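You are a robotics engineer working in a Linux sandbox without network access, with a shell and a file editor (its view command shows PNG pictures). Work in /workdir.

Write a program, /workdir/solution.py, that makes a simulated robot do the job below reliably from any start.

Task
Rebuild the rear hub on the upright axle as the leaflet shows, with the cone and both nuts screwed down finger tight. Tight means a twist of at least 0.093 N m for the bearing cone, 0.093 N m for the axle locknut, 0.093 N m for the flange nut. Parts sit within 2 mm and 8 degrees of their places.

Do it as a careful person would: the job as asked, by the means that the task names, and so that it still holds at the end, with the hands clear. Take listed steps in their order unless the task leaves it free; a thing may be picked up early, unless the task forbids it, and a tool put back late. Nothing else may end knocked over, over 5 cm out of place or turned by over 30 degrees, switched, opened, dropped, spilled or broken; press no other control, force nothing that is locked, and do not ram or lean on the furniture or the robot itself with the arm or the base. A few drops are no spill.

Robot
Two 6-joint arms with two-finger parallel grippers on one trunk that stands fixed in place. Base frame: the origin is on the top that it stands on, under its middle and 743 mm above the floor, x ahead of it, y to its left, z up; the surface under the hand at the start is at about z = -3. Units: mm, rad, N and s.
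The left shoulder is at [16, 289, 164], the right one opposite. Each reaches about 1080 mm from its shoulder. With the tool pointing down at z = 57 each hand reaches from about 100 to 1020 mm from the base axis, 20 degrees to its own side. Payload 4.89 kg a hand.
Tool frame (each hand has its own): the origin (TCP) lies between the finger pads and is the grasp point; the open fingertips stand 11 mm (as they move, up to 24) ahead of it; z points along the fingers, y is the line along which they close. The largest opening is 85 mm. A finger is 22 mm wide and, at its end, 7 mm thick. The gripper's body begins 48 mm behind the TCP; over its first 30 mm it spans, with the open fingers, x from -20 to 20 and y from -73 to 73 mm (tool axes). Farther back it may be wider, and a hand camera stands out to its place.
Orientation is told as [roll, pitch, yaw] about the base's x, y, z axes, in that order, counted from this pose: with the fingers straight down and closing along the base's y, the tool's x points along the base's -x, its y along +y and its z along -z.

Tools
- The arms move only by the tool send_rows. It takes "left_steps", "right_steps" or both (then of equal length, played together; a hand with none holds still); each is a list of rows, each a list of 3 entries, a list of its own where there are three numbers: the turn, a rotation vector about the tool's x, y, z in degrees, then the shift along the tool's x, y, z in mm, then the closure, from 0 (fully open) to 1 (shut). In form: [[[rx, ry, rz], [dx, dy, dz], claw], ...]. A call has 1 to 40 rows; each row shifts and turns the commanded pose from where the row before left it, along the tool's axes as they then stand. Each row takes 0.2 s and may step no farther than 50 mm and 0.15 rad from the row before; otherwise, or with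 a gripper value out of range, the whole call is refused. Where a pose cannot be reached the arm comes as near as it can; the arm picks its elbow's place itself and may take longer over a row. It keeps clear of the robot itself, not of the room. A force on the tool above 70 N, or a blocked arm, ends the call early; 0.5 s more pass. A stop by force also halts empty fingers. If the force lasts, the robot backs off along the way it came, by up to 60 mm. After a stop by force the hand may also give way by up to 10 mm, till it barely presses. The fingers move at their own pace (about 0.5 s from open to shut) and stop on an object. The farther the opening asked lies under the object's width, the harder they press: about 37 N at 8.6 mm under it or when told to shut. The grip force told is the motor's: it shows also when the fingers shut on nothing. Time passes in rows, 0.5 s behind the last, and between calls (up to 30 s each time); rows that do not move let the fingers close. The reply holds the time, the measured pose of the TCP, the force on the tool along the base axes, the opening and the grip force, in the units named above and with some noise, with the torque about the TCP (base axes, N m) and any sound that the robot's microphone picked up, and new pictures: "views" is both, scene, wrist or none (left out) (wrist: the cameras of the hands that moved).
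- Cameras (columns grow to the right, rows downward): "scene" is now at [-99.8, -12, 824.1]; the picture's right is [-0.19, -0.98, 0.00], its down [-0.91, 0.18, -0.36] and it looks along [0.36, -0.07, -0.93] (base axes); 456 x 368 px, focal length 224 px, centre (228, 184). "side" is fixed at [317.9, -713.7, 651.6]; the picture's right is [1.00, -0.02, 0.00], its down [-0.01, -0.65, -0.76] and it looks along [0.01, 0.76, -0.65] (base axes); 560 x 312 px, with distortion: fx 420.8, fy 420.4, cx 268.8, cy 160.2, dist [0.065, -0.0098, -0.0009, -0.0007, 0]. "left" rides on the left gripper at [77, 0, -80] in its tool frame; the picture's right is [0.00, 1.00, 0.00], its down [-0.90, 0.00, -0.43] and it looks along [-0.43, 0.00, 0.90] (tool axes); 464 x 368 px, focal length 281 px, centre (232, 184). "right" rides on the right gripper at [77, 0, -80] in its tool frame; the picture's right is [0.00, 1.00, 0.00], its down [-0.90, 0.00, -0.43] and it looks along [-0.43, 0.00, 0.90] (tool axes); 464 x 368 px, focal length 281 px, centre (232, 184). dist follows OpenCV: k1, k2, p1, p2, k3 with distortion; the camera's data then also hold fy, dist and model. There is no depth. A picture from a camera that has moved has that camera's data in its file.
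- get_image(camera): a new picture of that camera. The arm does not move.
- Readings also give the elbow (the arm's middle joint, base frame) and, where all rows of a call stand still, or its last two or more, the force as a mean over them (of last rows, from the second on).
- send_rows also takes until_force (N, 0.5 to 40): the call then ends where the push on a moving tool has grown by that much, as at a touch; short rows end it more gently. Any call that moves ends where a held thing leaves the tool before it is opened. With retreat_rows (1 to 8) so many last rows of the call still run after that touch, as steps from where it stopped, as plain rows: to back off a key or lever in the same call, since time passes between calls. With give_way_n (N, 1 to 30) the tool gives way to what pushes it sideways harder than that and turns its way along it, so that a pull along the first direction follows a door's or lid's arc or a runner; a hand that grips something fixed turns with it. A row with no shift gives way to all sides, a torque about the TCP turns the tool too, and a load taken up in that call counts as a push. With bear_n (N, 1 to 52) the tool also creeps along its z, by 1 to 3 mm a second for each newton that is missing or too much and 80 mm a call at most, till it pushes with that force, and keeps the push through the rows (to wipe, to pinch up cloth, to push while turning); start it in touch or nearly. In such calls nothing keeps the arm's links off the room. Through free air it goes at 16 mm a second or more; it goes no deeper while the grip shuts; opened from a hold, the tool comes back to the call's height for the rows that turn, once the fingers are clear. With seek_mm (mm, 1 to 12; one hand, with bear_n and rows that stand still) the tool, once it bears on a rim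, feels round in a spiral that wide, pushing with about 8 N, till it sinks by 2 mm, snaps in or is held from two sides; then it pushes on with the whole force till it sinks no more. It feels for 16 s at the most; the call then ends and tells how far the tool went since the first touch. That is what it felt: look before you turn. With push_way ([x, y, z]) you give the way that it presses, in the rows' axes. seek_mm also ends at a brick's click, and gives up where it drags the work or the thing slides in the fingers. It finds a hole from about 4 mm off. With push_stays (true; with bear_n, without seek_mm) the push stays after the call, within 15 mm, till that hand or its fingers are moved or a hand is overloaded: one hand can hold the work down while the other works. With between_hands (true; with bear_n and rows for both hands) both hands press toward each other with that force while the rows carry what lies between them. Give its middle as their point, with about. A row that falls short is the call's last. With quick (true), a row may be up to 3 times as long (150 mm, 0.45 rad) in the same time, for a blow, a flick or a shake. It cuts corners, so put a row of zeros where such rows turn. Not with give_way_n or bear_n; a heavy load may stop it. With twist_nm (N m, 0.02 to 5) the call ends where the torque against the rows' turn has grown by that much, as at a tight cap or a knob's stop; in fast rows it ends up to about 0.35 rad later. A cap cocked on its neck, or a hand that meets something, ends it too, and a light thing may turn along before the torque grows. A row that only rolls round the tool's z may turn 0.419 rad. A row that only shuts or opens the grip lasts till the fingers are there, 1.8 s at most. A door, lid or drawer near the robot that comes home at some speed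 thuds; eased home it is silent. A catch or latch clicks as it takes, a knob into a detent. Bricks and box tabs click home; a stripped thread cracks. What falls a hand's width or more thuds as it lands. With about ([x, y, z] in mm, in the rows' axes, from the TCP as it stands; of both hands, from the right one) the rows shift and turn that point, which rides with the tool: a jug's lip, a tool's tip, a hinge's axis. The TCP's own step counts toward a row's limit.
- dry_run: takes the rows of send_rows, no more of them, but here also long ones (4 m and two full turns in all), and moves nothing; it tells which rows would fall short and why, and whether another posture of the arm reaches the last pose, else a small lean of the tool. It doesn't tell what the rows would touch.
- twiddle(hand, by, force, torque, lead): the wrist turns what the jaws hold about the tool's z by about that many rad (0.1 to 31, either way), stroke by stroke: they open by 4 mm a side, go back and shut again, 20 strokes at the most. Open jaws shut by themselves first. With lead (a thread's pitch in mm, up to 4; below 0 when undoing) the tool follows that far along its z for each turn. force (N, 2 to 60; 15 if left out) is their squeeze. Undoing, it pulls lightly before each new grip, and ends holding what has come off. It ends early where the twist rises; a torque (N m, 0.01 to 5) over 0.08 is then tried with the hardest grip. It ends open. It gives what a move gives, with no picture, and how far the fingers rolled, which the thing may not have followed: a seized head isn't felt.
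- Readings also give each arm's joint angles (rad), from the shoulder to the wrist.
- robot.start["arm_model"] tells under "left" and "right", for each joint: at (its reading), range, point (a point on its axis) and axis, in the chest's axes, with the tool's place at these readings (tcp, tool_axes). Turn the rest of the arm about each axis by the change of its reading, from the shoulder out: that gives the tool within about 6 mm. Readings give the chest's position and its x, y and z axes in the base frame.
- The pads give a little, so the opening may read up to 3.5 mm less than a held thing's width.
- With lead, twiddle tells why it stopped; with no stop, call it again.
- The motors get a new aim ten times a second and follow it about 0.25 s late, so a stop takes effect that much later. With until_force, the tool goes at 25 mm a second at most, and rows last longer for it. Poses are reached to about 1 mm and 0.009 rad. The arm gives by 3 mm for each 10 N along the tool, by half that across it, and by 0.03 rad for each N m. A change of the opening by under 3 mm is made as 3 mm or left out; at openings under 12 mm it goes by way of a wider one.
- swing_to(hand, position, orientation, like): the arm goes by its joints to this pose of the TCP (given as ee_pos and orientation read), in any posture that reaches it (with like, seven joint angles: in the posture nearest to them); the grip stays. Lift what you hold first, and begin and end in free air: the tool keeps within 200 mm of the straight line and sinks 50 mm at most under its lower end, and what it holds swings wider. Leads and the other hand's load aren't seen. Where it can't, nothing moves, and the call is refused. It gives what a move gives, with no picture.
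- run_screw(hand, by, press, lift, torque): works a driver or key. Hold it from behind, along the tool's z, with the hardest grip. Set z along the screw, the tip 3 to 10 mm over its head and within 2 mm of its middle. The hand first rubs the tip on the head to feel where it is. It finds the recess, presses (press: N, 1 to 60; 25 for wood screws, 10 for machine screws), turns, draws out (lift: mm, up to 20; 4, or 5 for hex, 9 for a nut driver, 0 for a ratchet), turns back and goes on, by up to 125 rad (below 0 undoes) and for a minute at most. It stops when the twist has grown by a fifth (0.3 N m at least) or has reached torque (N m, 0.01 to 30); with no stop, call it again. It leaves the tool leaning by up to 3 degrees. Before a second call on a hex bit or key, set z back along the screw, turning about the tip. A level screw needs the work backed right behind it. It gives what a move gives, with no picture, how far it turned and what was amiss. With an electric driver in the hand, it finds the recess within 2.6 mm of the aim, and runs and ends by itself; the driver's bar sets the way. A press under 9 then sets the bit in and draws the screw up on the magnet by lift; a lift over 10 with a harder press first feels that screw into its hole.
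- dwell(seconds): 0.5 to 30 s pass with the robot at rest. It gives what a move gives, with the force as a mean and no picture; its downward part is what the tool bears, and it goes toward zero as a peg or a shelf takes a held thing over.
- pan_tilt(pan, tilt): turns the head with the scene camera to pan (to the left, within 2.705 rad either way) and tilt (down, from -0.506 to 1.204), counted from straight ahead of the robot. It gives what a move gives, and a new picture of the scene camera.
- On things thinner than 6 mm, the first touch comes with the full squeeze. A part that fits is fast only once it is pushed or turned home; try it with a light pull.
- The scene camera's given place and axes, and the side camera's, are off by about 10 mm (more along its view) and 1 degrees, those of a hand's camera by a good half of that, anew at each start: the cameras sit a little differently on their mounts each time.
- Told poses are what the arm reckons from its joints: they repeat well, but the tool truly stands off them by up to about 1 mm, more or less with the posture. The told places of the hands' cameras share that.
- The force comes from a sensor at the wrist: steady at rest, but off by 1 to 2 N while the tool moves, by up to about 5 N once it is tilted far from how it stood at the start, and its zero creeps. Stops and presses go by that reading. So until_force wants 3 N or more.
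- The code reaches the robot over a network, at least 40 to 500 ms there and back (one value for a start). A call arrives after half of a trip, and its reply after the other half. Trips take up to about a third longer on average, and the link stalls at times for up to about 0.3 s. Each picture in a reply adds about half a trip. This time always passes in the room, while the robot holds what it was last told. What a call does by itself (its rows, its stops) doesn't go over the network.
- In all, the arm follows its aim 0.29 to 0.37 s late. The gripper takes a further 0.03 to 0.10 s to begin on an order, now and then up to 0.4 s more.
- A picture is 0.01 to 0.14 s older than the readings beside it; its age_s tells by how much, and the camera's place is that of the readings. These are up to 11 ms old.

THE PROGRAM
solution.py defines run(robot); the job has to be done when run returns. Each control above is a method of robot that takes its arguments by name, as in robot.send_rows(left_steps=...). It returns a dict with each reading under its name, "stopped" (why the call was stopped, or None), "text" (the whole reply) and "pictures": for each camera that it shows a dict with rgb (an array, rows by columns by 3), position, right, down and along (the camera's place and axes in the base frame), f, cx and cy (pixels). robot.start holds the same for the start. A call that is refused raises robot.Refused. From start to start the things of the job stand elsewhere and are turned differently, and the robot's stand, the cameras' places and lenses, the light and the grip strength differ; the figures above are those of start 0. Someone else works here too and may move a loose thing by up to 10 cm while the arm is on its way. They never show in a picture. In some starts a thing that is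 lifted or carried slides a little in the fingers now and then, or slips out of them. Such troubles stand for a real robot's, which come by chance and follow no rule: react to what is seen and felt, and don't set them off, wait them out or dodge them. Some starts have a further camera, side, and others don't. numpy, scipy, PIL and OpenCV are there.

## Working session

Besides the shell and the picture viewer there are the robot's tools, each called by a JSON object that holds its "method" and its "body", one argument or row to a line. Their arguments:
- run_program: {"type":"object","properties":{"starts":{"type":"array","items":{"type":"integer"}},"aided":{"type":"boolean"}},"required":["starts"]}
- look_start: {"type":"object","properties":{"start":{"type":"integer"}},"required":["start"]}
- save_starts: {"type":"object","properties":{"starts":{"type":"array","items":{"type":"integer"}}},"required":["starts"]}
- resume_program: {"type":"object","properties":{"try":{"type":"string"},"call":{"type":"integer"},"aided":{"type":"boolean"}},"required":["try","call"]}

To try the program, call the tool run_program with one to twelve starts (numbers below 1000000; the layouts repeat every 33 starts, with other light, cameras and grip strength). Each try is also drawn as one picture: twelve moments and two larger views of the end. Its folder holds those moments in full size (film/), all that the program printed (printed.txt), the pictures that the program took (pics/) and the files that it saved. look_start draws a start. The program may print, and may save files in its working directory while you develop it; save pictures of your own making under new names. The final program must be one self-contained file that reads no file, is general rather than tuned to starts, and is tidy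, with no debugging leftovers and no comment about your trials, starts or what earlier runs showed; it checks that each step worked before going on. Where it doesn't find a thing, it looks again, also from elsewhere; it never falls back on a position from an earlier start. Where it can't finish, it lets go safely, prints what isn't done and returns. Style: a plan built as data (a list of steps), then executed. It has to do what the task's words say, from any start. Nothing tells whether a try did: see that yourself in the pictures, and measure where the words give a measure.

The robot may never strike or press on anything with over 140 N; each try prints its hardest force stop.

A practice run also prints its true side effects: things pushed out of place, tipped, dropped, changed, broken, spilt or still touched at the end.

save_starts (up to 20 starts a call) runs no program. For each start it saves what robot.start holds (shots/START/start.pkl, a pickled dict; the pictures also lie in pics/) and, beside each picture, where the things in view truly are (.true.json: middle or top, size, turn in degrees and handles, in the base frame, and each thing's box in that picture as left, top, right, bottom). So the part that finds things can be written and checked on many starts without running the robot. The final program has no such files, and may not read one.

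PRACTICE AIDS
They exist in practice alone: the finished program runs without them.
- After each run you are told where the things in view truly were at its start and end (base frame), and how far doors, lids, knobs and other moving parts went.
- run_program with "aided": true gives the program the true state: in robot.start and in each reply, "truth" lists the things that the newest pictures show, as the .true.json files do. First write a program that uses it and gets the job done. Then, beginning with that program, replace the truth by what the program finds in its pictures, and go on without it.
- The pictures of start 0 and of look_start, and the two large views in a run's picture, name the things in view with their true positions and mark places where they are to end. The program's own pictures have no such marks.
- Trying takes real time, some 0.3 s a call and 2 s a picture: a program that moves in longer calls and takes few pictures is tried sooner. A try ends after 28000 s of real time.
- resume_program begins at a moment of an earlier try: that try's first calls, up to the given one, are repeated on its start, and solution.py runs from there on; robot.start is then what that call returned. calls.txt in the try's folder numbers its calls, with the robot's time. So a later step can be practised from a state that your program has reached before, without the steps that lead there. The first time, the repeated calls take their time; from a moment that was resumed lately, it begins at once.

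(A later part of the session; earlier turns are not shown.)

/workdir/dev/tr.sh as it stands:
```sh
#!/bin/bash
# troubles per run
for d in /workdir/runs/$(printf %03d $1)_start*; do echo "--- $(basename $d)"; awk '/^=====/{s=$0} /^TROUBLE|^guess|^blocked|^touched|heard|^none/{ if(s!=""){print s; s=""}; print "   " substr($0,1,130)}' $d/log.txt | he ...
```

{"method": "run_program", "body": {
  "starts": [200,201,202,203,204,205,206,207,208,209,210,211]
}}

```text
start 200: the program ran to its end; ended at 1844 s after 566 calls; force stops 0; side effects: none; picture: runs/039_start200/film.png
truly, at the start (base frame, mm): hub shell middle [342.0, 229.0, 40.0], turned -84.0 degrees; freehub body middle [132.0, 104.0, 9.0], turned 60.0 degrees; wide shim middle [264.0, 229.0, 9.0], turned -95.0 degrees; dust seal middle [253.0, 91.0, 10.0], turned -95.0 degrees; ball cage middle [280.0, -189.0, 11.0], turned -96.0 degrees; dust seal middle [266.0, -324.0, 10.0], turned -96.0 degrees; axle spacer middle [220.0, -183.0, 12.0], turned -96.0 degrees; thin washer middle [213.0, -250.0, 8.0], turned -96.0 degrees; thin washer middle [207.0, -318.0, 8.0], turned -96.0 degrees; serrated washer middle [154.0, -245.0, 9.0], turned -96.0 degrees; bearing cone middle [375.0, -4.0, -1.0], turned -68.0 degrees; axle locknut middle [160.0, -177.0, 11.0], turned -96.0 degrees; flange nut middle [147.0, -312.0, 13.0], turned -96.0 degrees; hub leaflet middle [525.0, -71.0, 123.0], turned -105.0 degrees; club jersey middle [314.0, -548.0, 26.0], its own corners (two of the hem, then the upper outer ends) [[235.0, -532.0, -8.0], [312.0, -524.0, -8.0], [317.0, -647.0, -8.0], [264.0, -467.0, -6.0]], the middle of its top edge [398.0, -612.0, -8.0], 17% lying open; shell board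 middle [309.0, 155.0, 1.0], turned -95.0 degrees
truly, at the end (base frame, mm): hub shell middle [267.0, -47.0, 78.0], turned -128.0 degrees; freehub body middle [267.0, -47.0, 128.0], turned 134.0 degrees; wide shim middle [267.0, -46.0, 109.0], turned -92.0 degrees; dust seal middle [267.0, -46.0, 35.0], turned 164.0 degrees; ball cage middle [267.0, -47.0, 140.0], turned -94.0 degrees; dust seal middle [267.0, -47.0, 148.0], turned -90.0 degrees; axle spacer middle [267.0, -47.0, 162.0], turned -91.0 degrees; thin washer middle [268.0, -47.0, 166.0], turned -92.0 degrees; thin washer middle [268.0, -47.0, 168.0], turned -92.0 degrees; serrated washer middle [267.0, -47.0, 176.0], turned -90.0 degrees; bearing cone middle [267.0, -47.0, 149.0], turned -44.0 degrees; axle locknut middle [267.0, -47.0, 172.0], turned -138.0 degrees; flange nut middle [267.0, -47.0, 183.0], turned -13.0 degrees; shell board middle [309.0, 155.0, 1.0], turned -95.0 degrees; hub leaflet middle [525.0, -71.0, 123.0], turned -105.0 degrees; axle stand middle [267.0, -47.0, 91.0], turned -98.0 degrees
The hub is rebuilt; the cone and both nuts are tight.

start 201: the program ran to its end; ended at 1696 s after 543 calls; force stops 0; side effects: none; picture: runs/039_start201/film.png
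truly, at the start (base frame, mm): hub shell middle [377.0, 215.0, 43.0], turned -98.0 degrees; freehub body middle [149.0, 105.0, 12.0], turned 13.0 degrees; wide shim middle [285.0, 239.0, 12.0], turned -98.0 degrees; ball cage middle [274.0, 168.0, 14.0], turned -98.0 degrees; dust seal middle [264.0, 102.0, 13.0], turned -98.0 degrees; ball cage middle [321.0, -186.0, 14.0], turned -104.0 degrees; dust seal middle [288.0, -318.0, 13.0], turned -104.0 degrees; axle spacer middle [262.0, -172.0, 15.0], turned -104.0 degrees; thin washer middle [246.0, -238.0, 11.0], turned -104.0 degrees; serrated washer middle [188.0, -224.0, 12.0], turned -104.0 degrees; bearing cone middle [89.0, -206.0, 2.0], turned 49.0 degrees; axle locknut middle [204.0, -157.0, 14.0], turned -104.0 degrees; flange nut middle [172.0, -290.0, 16.0], turned -104.0 degrees; hub leaflet middle [515.0, -101.0, 126.0], turned -100.0 degrees; club jersey middle [295.0, -534.0, 29.0], its own corners (two of the hem, then the upper outer ends) [[217.0, -514.0, -5.0], [295.0, -511.0, -5.0], [292.0, -634.0, -5.0], [250.0, -451.0, -4.0]], the middle of its top edge [375.0, -604.0, -5.0], 17% lying open; nut board middle [246.0, -238.0, 4.0], turned -104.0 degrees
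truly, at the end (base frame, mm): hub shell middle [277.0, -31.0, 81.0], turned -156.0 degrees; freehub body middle [277.0, -31.0, 131.0], turned 9.0 degrees; wide shim middle [277.0, -31.0, 112.0], turned -143.0 degrees; ball cage middle [277.0, -31.0, 48.0], turned -138.0 degrees; dust seal middle [278.0, -31.0, 38.0], turned 150.0 degrees; ball cage middle [278.0, -32.0, 143.0], turned -116.0 degrees; dust seal middle [278.0, -32.0, 151.0], turned -106.0 degrees; axle spacer middle [277.0, -31.0, 164.0], turned -106.0 degrees; thin washer middle [278.0, -32.0, 169.0], turned -107.0 degrees; serrated washer middle [277.0, -31.0, 179.0], turned -106.0 degrees; bearing cone middle [277.0, -32.0, 152.0], turned 30.0 degrees; axle locknut middle [277.0, -32.0, 175.0], turned -143.0 degrees; flange nut middle [277.0, -32.0, 186.0], turned -20.0 degrees; shell board middle [324.0, 162.0, 4.0], turned -98.0 degrees; axle stand middle [277.0, -32.0, 94.0], turned -101.0 degrees; hub leaflet middle [515.0, -101.0, 126.0], turned -100.0 degrees
The hub is rebuilt; the cone and both nuts are tight.

start 202: the program ran to its end; ended at 1816 s after 545 calls; force stops 0; side effects: none; picture: runs/039_start202/film.png
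truly, at the start (base frame, mm): hub shell middle [350.0, 349.0, 45.0], turned 159.0 degrees; freehub body middle [207.0, 163.0, 14.0], turned -105.0 degrees; wide shim middle [281.0, 358.0, 14.0], turned -91.0 degrees; ball cage middle [280.0, 286.0, 17.0], turned -91.0 degrees; dust seal middle [278.0, 220.0, 16.0], turned -91.0 degrees; ball cage middle [388.0, -80.0, 17.0], turned -91.0 degrees; dust seal middle [386.0, -216.0, 16.0], turned -91.0 degrees; axle spacer middle [328.0, -79.0, 17.0], turned -91.0 degrees; thin washer middle [327.0, -147.0, 14.0], turned -91.0 degrees; thin washer middle [326.0, -215.0, 14.0], turned -91.0 degrees; serrated washer middle [267.0, -146.0, 15.0], turned -91.0 degrees; bearing cone middle [190.0, -95.0, 5.0], turned -164.0 degrees; axle locknut middle [268.0, -78.0, 16.0], turned -91.0 degrees; flange nut middle [266.0, -214.0, 19.0], turned -91.0 degrees; club jersey middle [430.0, -423.0, 32.0], its own corners (two of the hem, then the upper outer ends) [[350.0, -418.0, -2.0], [426.0, -400.0, -2.0], [446.0, -522.0, -3.0], [370.0, -350.0, -1.0]], the middle of its top edge [522.0, -476.0, -2.0], 17% lying open; hub leaflet middle [570.0, 73.0, 129.0], turned -82.0 degrees
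truly, at the end (base frame, mm): hub shell middle [318.0, 67.0, 84.0], turned 157.0 degrees; freehub body middle [318.0, 67.0, 134.0], turned -117.0 degrees; wide shim middle [318.0, 67.0, 115.0], turned -128.0 degrees; ball cage middle [319.0, 68.0, 51.0], turned -140.0 degrees; dust seal middle [318.0, 67.0, 41.0], turned -151.0 degrees; ball cage middle [318.0, 67.0, 146.0], turned -104.0 degrees; dust seal middle [318.0, 67.0, 154.0], turned -91.0 degrees; thin washer middle [318.0, 67.0, 172.0], turned -93.0 degrees; thin washer middle [319.0, 67.0, 174.0], turned -95.0 degrees; serrated washer middle [319.0, 67.0, 182.0], turned -91.0 degrees; bearing cone middle [319.0, 67.0, 155.0], turned -177.0 degrees; axle locknut middle [319.0, 67.0, 177.0], turned -140.0 degrees; flange nut middle [319.0, 67.0, 188.0], turned -133.0 degrees; axle stand middle [319.0, 67.0, 97.0], turned -90.0 degrees; hub leaflet middle [570.0, 73.0, 129.0], turned -82.0 degrees; shell board middle [330.0, 286.0, 6.0], turned -91.0 degrees
The hub is rebuilt; the cone and both nuts are tight.

start 203: the program ran to its end; ended at 1862 s after 568 calls; force stops 0; side effects: none; picture: runs/039_start203/film.png
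truly, at the start (base frame, mm): hub shell middle [397.0, 200.0, 40.0], turned -101.0 degrees; freehub body middle [163.0, 106.0, 9.0], turned 68.0 degrees; wide shim middle [305.0, 228.0, 9.0], turned -101.0 degrees; ball cage middle [291.0, 157.0, 11.0], turned -101.0 degrees; dust seal middle [279.0, 93.0, 11.0], turned -101.0 degrees; ball cage middle [336.0, -203.0, 11.0], turned -99.0 degrees; dust seal middle [315.0, -337.0, 11.0], turned -99.0 degrees; axle spacer middle [277.0, -193.0, 12.0], turned -99.0 degrees; thin washer middle [266.0, -260.0, 9.0], turned -99.0 degrees; thin washer middle [256.0, -328.0, 9.0], turned -99.0 degrees; serrated washer middle [207.0, -251.0, 9.0], turned -99.0 degrees; bearing cone middle [160.0, -133.0, 0.0], turned 121.0 degrees; axle locknut middle [218.0, -184.0, 11.0], turned -99.0 degrees; flange nut middle [197.0, -318.0, 14.0], turned -99.0 degrees; hub leaflet middle [565.0, -63.0, 124.0], turned -97.0 degrees; nut board middle [266.0, -260.0, 1.0], turned -99.0 degrees
truly, at the end (base frame, mm): hub shell middle [298.0, -60.0, 78.0], turned -103.0 degrees; freehub body middle [297.0, -60.0, 128.0], turned 60.0 degrees; wide shim middle [297.0, -60.0, 109.0], turned -110.0 degrees; ball cage middle [297.0, -60.0, 45.0], turned -107.0 degrees; dust seal middle [297.0, -60.0, 36.0], turned -169.0 degrees; ball cage middle [297.0, -60.0, 141.0], turned -115.0 degrees; dust seal middle [298.0, -61.0, 149.0], turned -108.0 degrees; axle spacer middle [297.0, -60.0, 162.0], turned -109.0 degrees; thin washer middle [297.0, -61.0, 167.0], turned -111.0 degrees; thin washer middle [297.0, -61.0, 168.0], turned -114.0 degrees; serrated washer middle [297.0, -61.0, 176.0], turned -107.0 degrees; bearing cone middle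 [297.0, -60.0, 149.0], turned 103.0 degrees; axle locknut middle [297.0, -60.0, 172.0], turned -149.0 degrees; flange nut middle [297.0, -60.0, 183.0], turned -36.0 degrees; shell board middle [341.0, 150.0, 1.0], turned -101.0 degrees; axle stand middle [297.0, -60.0, 92.0], turned -100.0 degrees
The hub is rebuilt; the cone and both nuts are tight.

start 204: the program ran to its end; ended at 1634 s after 524 calls; force stops 0; side effects: none; picture: runs/039_start204/film.png
truly, at the start (base frame, mm): hub shell middle [330.0, 239.0, 44.0], turned -88.0 degrees; freehub body middle [169.0, 161.0, 13.0], turned 138.0 degrees; wide shim middle [235.0, 246.0, 13.0], turned -88.0 degrees; ball cage middle [237.0, 174.0, 16.0], turned -88.0 degrees; dust seal middle [239.0, 108.0, 15.0], turned -88.0 degrees; ball cage middle [358.0, -161.0, 16.0], turned -89.0 degrees; dust seal middle [360.0, -297.0, 15.0], turned -89.0 degrees; axle spacer middle [298.0, -162.0, 16.0], turned -89.0 degrees; thin washer middle [299.0, -230.0, 13.0], turned -89.0 degrees; thin washer middle [300.0, -298.0, 13.0], turned -89.0 degrees; serrated washer middle [239.0, -231.0, 14.0], turned -89.0 degrees; bearing cone middle [175.0, -213.0, 4.0], turned -165.0 degrees; axle locknut middle [238.0, -163.0, 15.0], turned -89.0 degrees; flange nut middle [240.0, -299.0, 18.0], turned -89.0 degrees; hub leaflet middle [554.0, -26.0, 128.0], turned -87.0 degrees; club jersey middle [418.0, -519.0, 31.0], its own corners (two of the hem, then the upper outer ends) [[338.0, -517.0, -3.0], [413.0, -496.0, -3.0], [438.0, -617.0, -4.0], [355.0, -448.0, -2.0]], the middle of its top edge [512.0, -568.0, -3.0], 17% lying open
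truly, at the end (base frame, mm): hub shell middle [288.0, -32.0, 83.0], turned -104.0 degrees; freehub body middle [289.0, -32.0, 133.0], turned 139.0 degrees; wide shim middle [288.0, -32.0, 114.0], turned -95.0 degrees; ball cage middle [289.0, -32.0, 50.0], turned -108.0 degrees; dust seal middle [289.0, -32.0, 40.0], turned 179.0 degrees; ball cage middle [289.0, -32.0, 145.0], turned -99.0 degrees; dust seal middle [289.0, -33.0, 153.0], turned -92.0 degrees; thin washer middle [289.0, -32.0, 173.0], turned -100.0 degrees; serrated washer middle [289.0, -33.0, 181.0], turned -96.0 degrees; bearing cone middle [289.0, -32.0, 154.0], turned -178.0 degrees; axle locknut middle [289.0, -32.0, 176.0], turned -86.0 degrees; flange nut middle [289.0, -32.0, 187.0], turned -76.0 degrees; shell board middle [287.0, 177.0, 5.0], turned -88.0 degrees; hub leaflet middle [554.0, -26.0, 128.0], turned -87.0 degrees; axle stand middle [289.0, -32.0, 96.0], turned -88.0 degrees
The hub is rebuilt; the cone and both nuts are tight.

start 205: the program ran to its end; ended at 1784 s after 550 calls; force stops 0; side effects: none; picture: runs/039_start205/film.png
truly, at the start (base frame, mm): hub shell middle [390.0, 308.0, 43.0], turned 40.0 degrees; freehub body middle [415.0, 132.0, 21.0], turned -175.0 degrees; wide shim middle [309.0, 306.0, 12.0], turned -97.0 degrees; ball cage middle [300.0, 234.0, 14.0], turned -97.0 degrees; dust seal middle [292.0, 169.0, 13.0], turned -97.0 degrees; ball cage middle [354.0, -118.0, 14.0], turned -98.0 degrees; dust seal middle [334.0, -253.0, 13.0], turned -98.0 degrees; axle spacer middle [295.0, -110.0, 15.0], turned -98.0 degrees; thin washer middle [285.0, -177.0, 12.0], turned -98.0 degrees; thin washer middle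 [275.0, -244.0, 12.0], turned -98.0 degrees; serrated washer middle [226.0, -169.0, 12.0], turned -103.0 degrees; bearing cone middle [224.0, -167.0, 22.0], turned -149.0 degrees; axle locknut middle [235.0, -101.0, 14.0], turned -98.0 degrees; flange nut middle [216.0, -236.0, 16.0], turned -98.0 degrees; hub leaflet middle [558.0, -9.0, 126.0], turned -102.0 degrees; shell board middle [350.0, 230.0, 4.0], turned -97.0 degrees
truly, at the end (base frame, mm): hub shell middle [318.0, 22.0, 81.0], turned -26.0 degrees; freehub body middle [319.0, 22.0, 131.0], turned 173.0 degrees; wide shim middle [318.0, 22.0, 112.0], turned -111.0 degrees; ball cage middle [318.0, 22.0, 48.0], turned -123.0 degrees; dust seal middle [318.0, 22.0, 38.0], turned -121.0 degrees; ball cage middle [319.0, 22.0, 143.0], turned -114.0 degrees; dust seal middle [319.0, 21.0, 151.0], turned -105.0 degrees; axle spacer middle [318.0, 22.0, 165.0], turned -109.0 degrees; thin washer middle [319.0, 22.0, 170.0], turned -107.0 degrees; thin washer middle [319.0, 22.0, 171.0], turned -108.0 degrees; bearing cone middle [319.0, 22.0, 152.0], turned -168.0 degrees; axle locknut middle [319.0, 22.0, 175.0], turned -140.0 degrees; flange nut middle [319.0, 22.0, 186.0], turned -137.0 degrees; shell board middle [350.0, 230.0, 4.0], turned -97.0 degrees; axle stand middle [319.0, 22.0, 94.0], turned -97.0 degrees; hub leaflet middle [558.0, -9.0, 126.0], turned -102.0 degrees
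The hub is rebuilt; the cone and both nuts are tight.

start 206: the program ran to its end; ended at 1780 s after 591 calls; force stops 0; side effects: none; picture: runs/039_start206/film.png
truly, at the start (base frame, mm): hub shell middle [341.0, 241.0, 41.0], turned -23.0 degrees; freehub body middle [129.0, 104.0, 10.0], turned 30.0 degrees; wide shim middle [260.0, 262.0, 10.0], turned -96.0 degrees; ball cage middle [253.0, 191.0, 12.0], turned -96.0 degrees; dust seal middle [246.0, 125.0, 12.0], turned -96.0 degrees; ball cage middle [303.0, -145.0, 12.0], turned -86.0 degrees; dust seal middle [312.0, -281.0, 12.0], turned -86.0 degrees; thin washer middle [252.0, -285.0, 10.0], turned -86.0 degrees; serrated washer middle [188.0, -221.0, 10.0], turned -86.0 degrees; bearing cone middle [298.0, 90.0, 10.0], turned -65.0 degrees; flange nut middle [193.0, -289.0, 15.0], turned -86.0 degrees; hub leaflet middle [515.0, -63.0, 125.0], turned -92.0 degrees; club jersey middle [343.0, -517.0, 28.0], its own corners (two of the hem, then the upper outer ends) [[264.0, -505.0, -6.0], [341.0, -494.0, -6.0], [350.0, -617.0, -7.0], [290.0, -439.0, -5.0]], the middle of its top edge [430.0, -578.0, -6.0], 17% lying open; nut board middle [248.0, -217.0, 2.0], turned -86.0 degrees; shell board middle [303.0, 188.0, 2.0], turned -96.0 degrees; axle stand middle [277.0, -19.0, 93.0], turned -95.0 degrees
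truly, at the end (base frame, mm): hub shell middle [277.0, -19.0, 79.0], turned -34.0 degrees; freehub body middle [277.0, -18.0, 129.0], turned 22.0 degrees; wide shim middle [277.0, -18.0, 110.0], turned -77.0 degrees; ball cage middle [277.0, -18.0, 46.0], turned -122.0 degrees; dust seal middle [277.0, -19.0, 37.0], turned -108.0 degrees; ball cage middle [277.0, -18.0, 142.0], turned -98.0 degrees; dust seal middle [277.0, -19.0, 150.0], turned -91.0 degrees; thin washer middle [277.0, -19.0, 169.0], turned -95.0 degrees; serrated washer middle [277.0, -19.0, 177.0], turned -92.0 degrees; bearing cone middle [277.0, -19.0, 150.0], turned -102.0 degrees; flange nut middle [277.0, -19.0, 184.0], turned -79.0 degrees; shell board middle [303.0, 188.0, 2.0], turned -96.0 degrees; hub leaflet middle [515.0, -63.0, 125.0], turned -92.0 degrees; axle stand middle [277.0, -19.0, 93.0], turned -96.0 degrees
The hub is rebuilt; the cone and both nuts are tight.

start 207: the program ran to its end; ended at 1823 s after 590 calls; force stops 0; side effects: none; picture: runs/039_start207/film.png
truly, at the start (base frame, mm): hub shell middle [420.0, 279.0, 49.0], turned -95.0 degrees; freehub body middle [525.0, 261.0, 18.0], turned -176.0 degrees; wide shim middle [326.0, 297.0, 18.0], turned -95.0 degrees; ball cage middle [320.0, 226.0, 20.0], turned -95.0 degrees; dust seal middle [314.0, 160.0, 19.0], turned -95.0 degrees; ball cage middle [374.0, -107.0, 20.0], turned -90.0 degrees; dust seal middle [373.0, -243.0, 19.0], turned -90.0 degrees; axle spacer middle [314.0, -107.0, 21.0], turned -90.0 degrees; thin washer middle [314.0, -175.0, 18.0], turned -90.0 degrees; thin washer middle [313.0, -243.0, 18.0], turned -90.0 degrees; serrated washer middle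 [254.0, -175.0, 18.0], turned -90.0 degrees; bearing cone middle [214.0, -118.0, 8.0], turned -76.0 degrees; axle locknut middle [254.0, -107.0, 20.0], turned -90.0 degrees; flange nut middle [253.0, -243.0, 22.0], turned -90.0 degrees; hub leaflet middle [598.0, -46.0, 132.0], turned -95.0 degrees; shell board middle [370.0, 223.0, 10.0], turned -95.0 degrees
truly, at the end (base frame, mm): hub shell middle [337.0, 24.0, 87.0], turned -101.0 degrees; freehub body middle [337.0, 24.0, 137.0], turned -179.0 degrees; wide shim middle [337.0, 24.0, 118.0], turned -104.0 degrees; ball cage middle [337.0, 24.0, 54.0], turned -141.0 degrees; dust seal middle [338.0, 25.0, 44.0], turned -134.0 degrees; ball cage middle [337.0, 24.0, 149.0], turned -112.0 degrees; dust seal middle [338.0, 24.0, 157.0], turned -91.0 degrees; axle spacer middle [337.0, 24.0, 171.0], turned -86.0 degrees; thin washer middle [337.0, 24.0, 175.0], turned -94.0 degrees; thin washer middle [337.0, 25.0, 177.0], turned -98.0 degrees; serrated washer middle [338.0, 24.0, 185.0], turned -91.0 degrees; bearing cone middle [337.0, 25.0, 158.0], turned -112.0 degrees; axle locknut middle [337.0, 25.0, 181.0], turned -142.0 degrees; flange nut middle [337.0, 25.0, 192.0], turned -132.0 degrees; shell board middle [370.0, 223.0, 10.0], turned -95.0 degrees; axle stand middle [337.0, 25.0, 100.0], turned -97.0 degrees
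The hub is rebuilt; the cone and both nuts are tight.

start 208: the program ran to its end; ended at 1797 s after 572 calls; force stops 0; side effects: none; picture: runs/039_start208/film.png
truly, at the start (base frame, mm): hub shell middle [361.0, 242.0, 46.0], turned -86.0 degrees; freehub body middle [170.0, 62.0, 15.0], turned 69.0 degrees; wide shim middle [265.0, 246.0, 15.0], turned -86.0 degrees; ball cage middle [270.0, 174.0, 17.0], turned -86.0 degrees; dust seal middle [275.0, 108.0, 16.0], turned -86.0 degrees; ball cage middle [375.0, -168.0, 17.0], turned -87.0 degrees; dust seal middle [381.0, -304.0, 16.0], turned -87.0 degrees; axle spacer middle [315.0, -171.0, 18.0], turned -87.0 degrees; thin washer middle [318.0, -239.0, 14.0], turned -87.0 degrees; thin washer middle [321.0, -307.0, 14.0], turned -87.0 degrees; serrated washer middle [258.0, -242.0, 15.0], turned -87.0 degrees; bearing cone middle [192.0, -271.0, 5.0], turned 6.0 degrees; axle locknut middle [255.0, -174.0, 17.0], turned -87.0 degrees; flange nut middle [261.0, -310.0, 19.0], turned -87.0 degrees; hub leaflet middle [554.0, -61.0, 129.0], turned -89.0 degrees; club jersey middle [426.0, -535.0, 32.0], its own corners (two of the hem, then the upper outer ends) [[345.0, -531.0, -2.0], [421.0, -513.0, -2.0], [442.0, -634.0, -2.0], [365.0, -463.0, 0.0]], the middle of its top edge [518.0, -588.0, -2.0], 17% lying open
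truly, at the end (base frame, mm): hub shell middle [311.0, -46.0, 84.0], turned -95.0 degrees; freehub body middle [310.0, -46.0, 134.0], turned 56.0 degrees; wide shim middle [310.0, -46.0, 115.0], turned -98.0 degrees; ball cage middle [310.0, -46.0, 51.0], turned -108.0 degrees; dust seal middle [310.0, -46.0, 41.0], turned -168.0 degrees; ball cage middle [310.0, -46.0, 146.0], turned -103.0 degrees; dust seal middle [310.0, -46.0, 154.0], turned -92.0 degrees; serrated washer middle [310.0, -47.0, 182.0], turned -90.0 degrees; bearing cone middle [310.0, -46.0, 155.0], turned -68.0 degrees; axle locknut middle [310.0, -46.0, 178.0], turned -85.0 degrees; flange nut middle [310.0, -46.0, 189.0], turned -77.0 degrees; shell board middle [320.0, 179.0, 7.0], turned -86.0 degrees; axle stand middle [310.0, -46.0, 97.0], turned -90.0 degrees; hub leaflet middle [554.0, -61.0, 129.0], turned -89.0 degrees
The hub is rebuilt; the cone and both nuts are tight.

start 209: the program ran to its end; ended at 1787 s after 550 calls; force stops 0; side effects: none; picture: runs/039_start209/film.png
truly, at the start (base frame, mm): hub shell middle [344.0, 217.0, 43.0], turned -90.0 degrees; freehub body middle [402.0, 107.0, 17.0], turned 102.0 degrees; wide shim middle [249.0, 228.0, 12.0], turned -90.0 degrees; ball cage middle [248.0, 156.0, 15.0], turned -90.0 degrees; dust seal middle [248.0, 90.0, 14.0], turned -90.0 degrees; ball cage middle [354.0, -189.0, 15.0], turned -90.0 degrees; dust seal middle [353.0, -325.0, 14.0], turned -90.0 degrees; axle spacer middle [294.0, -189.0, 15.0], turned -90.0 degrees; thin washer middle [293.0, -257.0, 12.0], turned -90.0 degrees; thin washer middle [293.0, -325.0, 12.0], turned -90.0 degrees; serrated washer middle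 [233.0, -256.0, 13.0], turned -90.0 degrees; bearing cone middle [176.0, -313.0, 3.0], turned -115.0 degrees; axle locknut middle [234.0, -188.0, 14.0], turned -90.0 degrees; flange nut middle [233.0, -324.0, 17.0], turned -90.0 degrees; club jersey middle [400.0, -537.0, 30.0], its own corners (two of the hem, then the upper outer ends) [[319.0, -532.0, -4.0], [395.0, -515.0, -4.0], [416.0, -636.0, -5.0], [340.0, -464.0, -3.0]], the middle of its top edge [492.0, -591.0, -4.0], 17% lying open; hub leaflet middle [571.0, -26.0, 127.0], turned -97.0 degrees
truly, at the end (base frame, mm): hub shell middle [290.0, -47.0, 82.0], turned -125.0 degrees; freehub body middle [290.0, -47.0, 131.0], turned 100.0 degrees; wide shim middle [290.0, -47.0, 113.0], turned -94.0 degrees; ball cage middle [290.0, -47.0, 48.0], turned -93.0 degrees; dust seal middle [290.0, -46.0, 39.0], turned -177.0 degrees; ball cage middle [290.0, -47.0, 144.0], turned -141.0 degrees; dust seal middle [291.0, -47.0, 152.0], turned -92.0 degrees; axle spacer middle [290.0, -47.0, 165.0], turned -93.0 degrees; thin washer middle [290.0, -47.0, 170.0], turned -95.0 degrees; thin washer middle [290.0, -47.0, 172.0], turned -97.0 degrees; serrated washer middle [290.0, -47.0, 180.0], turned -90.0 degrees; bearing cone middle [290.0, -47.0, 153.0], turned -114.0 degrees; axle locknut middle [290.0, -47.0, 175.0], turned -86.0 degrees; flange nut middle [290.0, -47.0, 186.0], turned -76.0 degrees; shell board middle [298.0, 157.0, 4.0], turned -90.0 degrees; hub leaflet middle [571.0, -26.0, 127.0], turned -97.0 degrees
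The hub is rebuilt; the cone and both nuts are tight.

start 210: the program ran to its end; ended at 1923 s after 604 calls; force stops 0; side effects: none; picture: runs/039_start210/film.png
truly, at the start (base frame, mm): hub shell middle [337.0, 321.0, 44.0], turned -83.0 degrees; freehub body middle [215.0, 95.0, 13.0], turned 88.0 degrees; wide shim middle [242.0, 320.0, 13.0], turned -83.0 degrees; ball cage middle [251.0, 248.0, 15.0], turned -83.0 degrees; dust seal middle [259.0, 183.0, 15.0], turned -83.0 degrees; ball cage middle [396.0, -86.0, 15.0], turned -84.0 degrees; dust seal middle [409.0, -221.0, 15.0], turned -84.0 degrees; axle spacer middle [336.0, -92.0, 16.0], turned -84.0 degrees; thin washer middle [343.0, -160.0, 13.0], turned -84.0 degrees; thin washer middle [350.0, -227.0, 13.0], turned -84.0 degrees; serrated washer middle [283.0, -166.0, 13.0], turned -84.0 degrees; bearing cone middle [241.0, -188.0, 4.0], turned 156.0 degrees; axle locknut middle [276.0, -98.0, 15.0], turned -84.0 degrees; flange nut middle [290.0, -233.0, 18.0], turned -84.0 degrees; hub leaflet middle [608.0, 34.0, 128.0], turned -81.0 degrees; club jersey middle [493.0, -425.0, 31.0], its own corners (two of the hem, then the upper outer ends) [[413.0, -431.0, -3.0], [486.0, -403.0, -3.0], [522.0, -521.0, -4.0], [425.0, -360.0, -2.0]], the middle of its top edge [591.0, -466.0, -3.0], 17% lying open
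truly, at the end (base frame, mm): hub shell middle [320.0, 47.0, 82.0], turned -130.0 degrees; freehub body middle [321.0, 47.0, 132.0], turned 40.0 degrees; wide shim middle [320.0, 47.0, 113.0], turned -152.0 degrees; ball cage middle [321.0, 47.0, 49.0], turned -135.0 degrees; ball cage middle [321.0, 47.0, 144.0], turned -147.0 degrees; dust seal middle [321.0, 48.0, 153.0], turned -99.0 degrees; axle spacer middle [321.0, 47.0, 166.0], turned -100.0 degrees; serrated washer middle [321.0, 47.0, 180.0], turned -93.0 degrees; bearing cone middle [321.0, 47.0, 153.0], turned 46.0 degrees; axle locknut middle [321.0, 47.0, 176.0], turned -175.0 degrees; flange nut middle [321.0, 47.0, 187.0], turned -164.0 degrees; axle stand middle [321.0, 47.0, 96.0], turned -83.0 degrees; shell board middle [300.0, 256.0, 5.0], turned -83.0 degrees; hub leaflet middle [608.0, 34.0, 128.0], turned -81.0 degrees
The hub is rebuilt; the cone and both nuts are tight.

start 211: the program ran to its end; ended at 1708 s after 535 calls; force stops 0; side effects: none; picture: runs/039_start211/film.png
truly, at the start (base frame, mm): hub shell middle [300.0, 345.0, 47.0], turned -122.0 degrees; freehub body middle [287.0, 229.0, 25.0], turned -48.0 degrees; wide shim middle [232.0, 377.0, 16.0], turned -100.0 degrees; ball cage middle [220.0, 306.0, 19.0], turned -100.0 degrees; dust seal middle [209.0, 241.0, 18.0], turned -100.0 degrees; ball cage middle [292.0, -38.0, 19.0], turned -83.0 degrees; dust seal middle [309.0, -173.0, 18.0], turned -83.0 degrees; axle spacer middle [232.0, -46.0, 19.0], turned -83.0 degrees; thin washer middle [241.0, -113.0, 16.0], turned -83.0 degrees; thin washer middle [250.0, -180.0, 16.0], turned -83.0 degrees; serrated washer middle [181.0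, -121.0, 17.0], turned -83.0 degrees; bearing cone middle [99.0, -33.0, 7.0], turned 172.0 degrees; axle locknut middle [173.0, -53.0, 18.0], turned -83.0 degrees; flange nut middle [190.0, -188.0, 21.0], turned -83.0 degrees; hub leaflet middle [503.0, 47.0, 131.0], turned -93.0 degrees; shell board middle [269.0, 300.0, 8.0], turned -100.0 degrees
truly, at the end (base frame, mm): hub shell middle [256.0, 93.0, 85.0], turned -144.0 degrees; freehub body middle [256.0, 93.0, 135.0], turned -88.0 degrees; wide shim middle [256.0, 93.0, 116.0], turned 91.0 degrees; ball cage middle [256.0, 93.0, 52.0], turned -167.0 degrees; dust seal middle [256.0, 93.0, 43.0], turned -133.0 degrees; ball cage middle [256.0, 93.0, 147.0], turned -127.0 degrees; dust seal middle [256.0, 92.0, 156.0], turned -96.0 degrees; serrated washer middle [256.0, 92.0, 183.0], turned -93.0 degrees; bearing cone middle [256.0, 93.0, 156.0], turned -126.0 degrees; axle locknut middle [256.0, 93.0, 179.0], turned 125.0 degrees; flange nut middle [256.0, 93.0, 190.0], turned -169.0 degrees; hub leaflet middle [503.0, 47.0, 131.0], turned -93.0 degrees; axle stand middle [256.0, 93.0, 99.0], turned -92.0 degrees; shell board middle [269.0, 300.0, 8.0], turned -100.0 degrees
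The hub is rebuilt; the cone and both nuts are tight.
```

```bash
cd /workdir; cp -r src dev/src_039; dev/tr.sh 39 8 | cut -c1-120; for d in runs/039_*; do awk '/^twists/{gsub(/[][]/,""); n=NF-3; printf "%d:%s,%s ", n, $(NF-3), $(NF-2)}' $d/log.txt; echo; done
```

```text
--- 039_start200
===== freehub body
   guess [50.38 91.62  8.74] 0.0 0.92 
   none [inf inf inf inf inf inf inf inf inf inf]
===== second thin washer
   blocked [-0.01 -0.21 -1.94]
===== flange nut
   TROUBLE the left hand did not get to its place: fell short
   TROUBLE the left hand did not get to its place: fell short
--- 039_start201
--- 039_start202
--- 039_start203
===== axle spacer
   blocked [ 0.34 -0.45 -1.33]
===== flange nut
      # 488 l 1530.2 [ 201.7 -304.   242.7] F [1.2 0.6 0.8] Tz 0.02 o 6.3 0.2 heard: thud stopped in row 9 (left hand): 
   TROUBLE the left hand did not get to its place: stopped in row 9 (left hand): the held thing left the tool; the comma
--- 039_start204
--- 039_start205
--- 039_start206
===== wide shim
      # 141 r 433.5 [257.2 239.9 236.2] F [0.4 0.6 1.3] Tz -0.02 o 27.6 0.0 heard: thud stopped in row 9 (right hand): t
   TROUBLE the right hand did not get to its place: stopped in row 9 (right hand): the held thing left the tool; the com
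   guess [327.62 172.     2.15] 0.0 1.05 
   touched -1.3 [ 0.3 -0.3  2.6]
--- 039_start207
===== bearing cone
   TROUBLE it did not come tight
--- 039_start208
===== freehub body
   guess [158.   124.38  14.83] 0.0 0.88 
--- 039_start209
===== upper ball cage
   TROUBLE the left hand did not get to its place: stopped in row 5 (left hand): the held thing left the tool; the comma
===== second thin washer
   blocked [ 0.09 -0.32 -1.88]
--- 039_start210
===== bearing cone
   TROUBLE it did not come tight
===== second thin washer
   blocked [ 0.27 -0.33 -1.28]
===== flange nut
   blocked [ 0.   -0.23 -2.03]
--- 039_start211
5:0.18,0.18 5:0.21,0.19 4:0.18,0.19 
20:0.12,0.17 6:0.24,0.23 6:0.24,0.36 
22:0.1,0.18 8:0.15,0.21 7:0.17,0.2 
6:0.21,0.19 7:0.21,0.3 9:0.25,0.24 
7:0.14,0.23 6:0.2,0.23 5:0.16,0.24 
14:0.18,0.21 7:0.21,0.27 7:0.27,0.23 
10:0.1,0.18 6:0.18,0.18 6:0.23,0.28 
22:0.04,0. 22:0.1,0.09 10:0.15,0.18 7:0.2,0.2 
16:0.13,0.18 7:0.28,0.22 6:0.24,0.29 
6:0.07,0.17 7:0.27,0.26 5:0.29,0.19 
22:0.02,0.04 22:0.05,0.06 15:0.2,0.19 4:0.15,0.18 
17:0.08,0.2 3:0.23,0.26 2:0.23,0.31 
```

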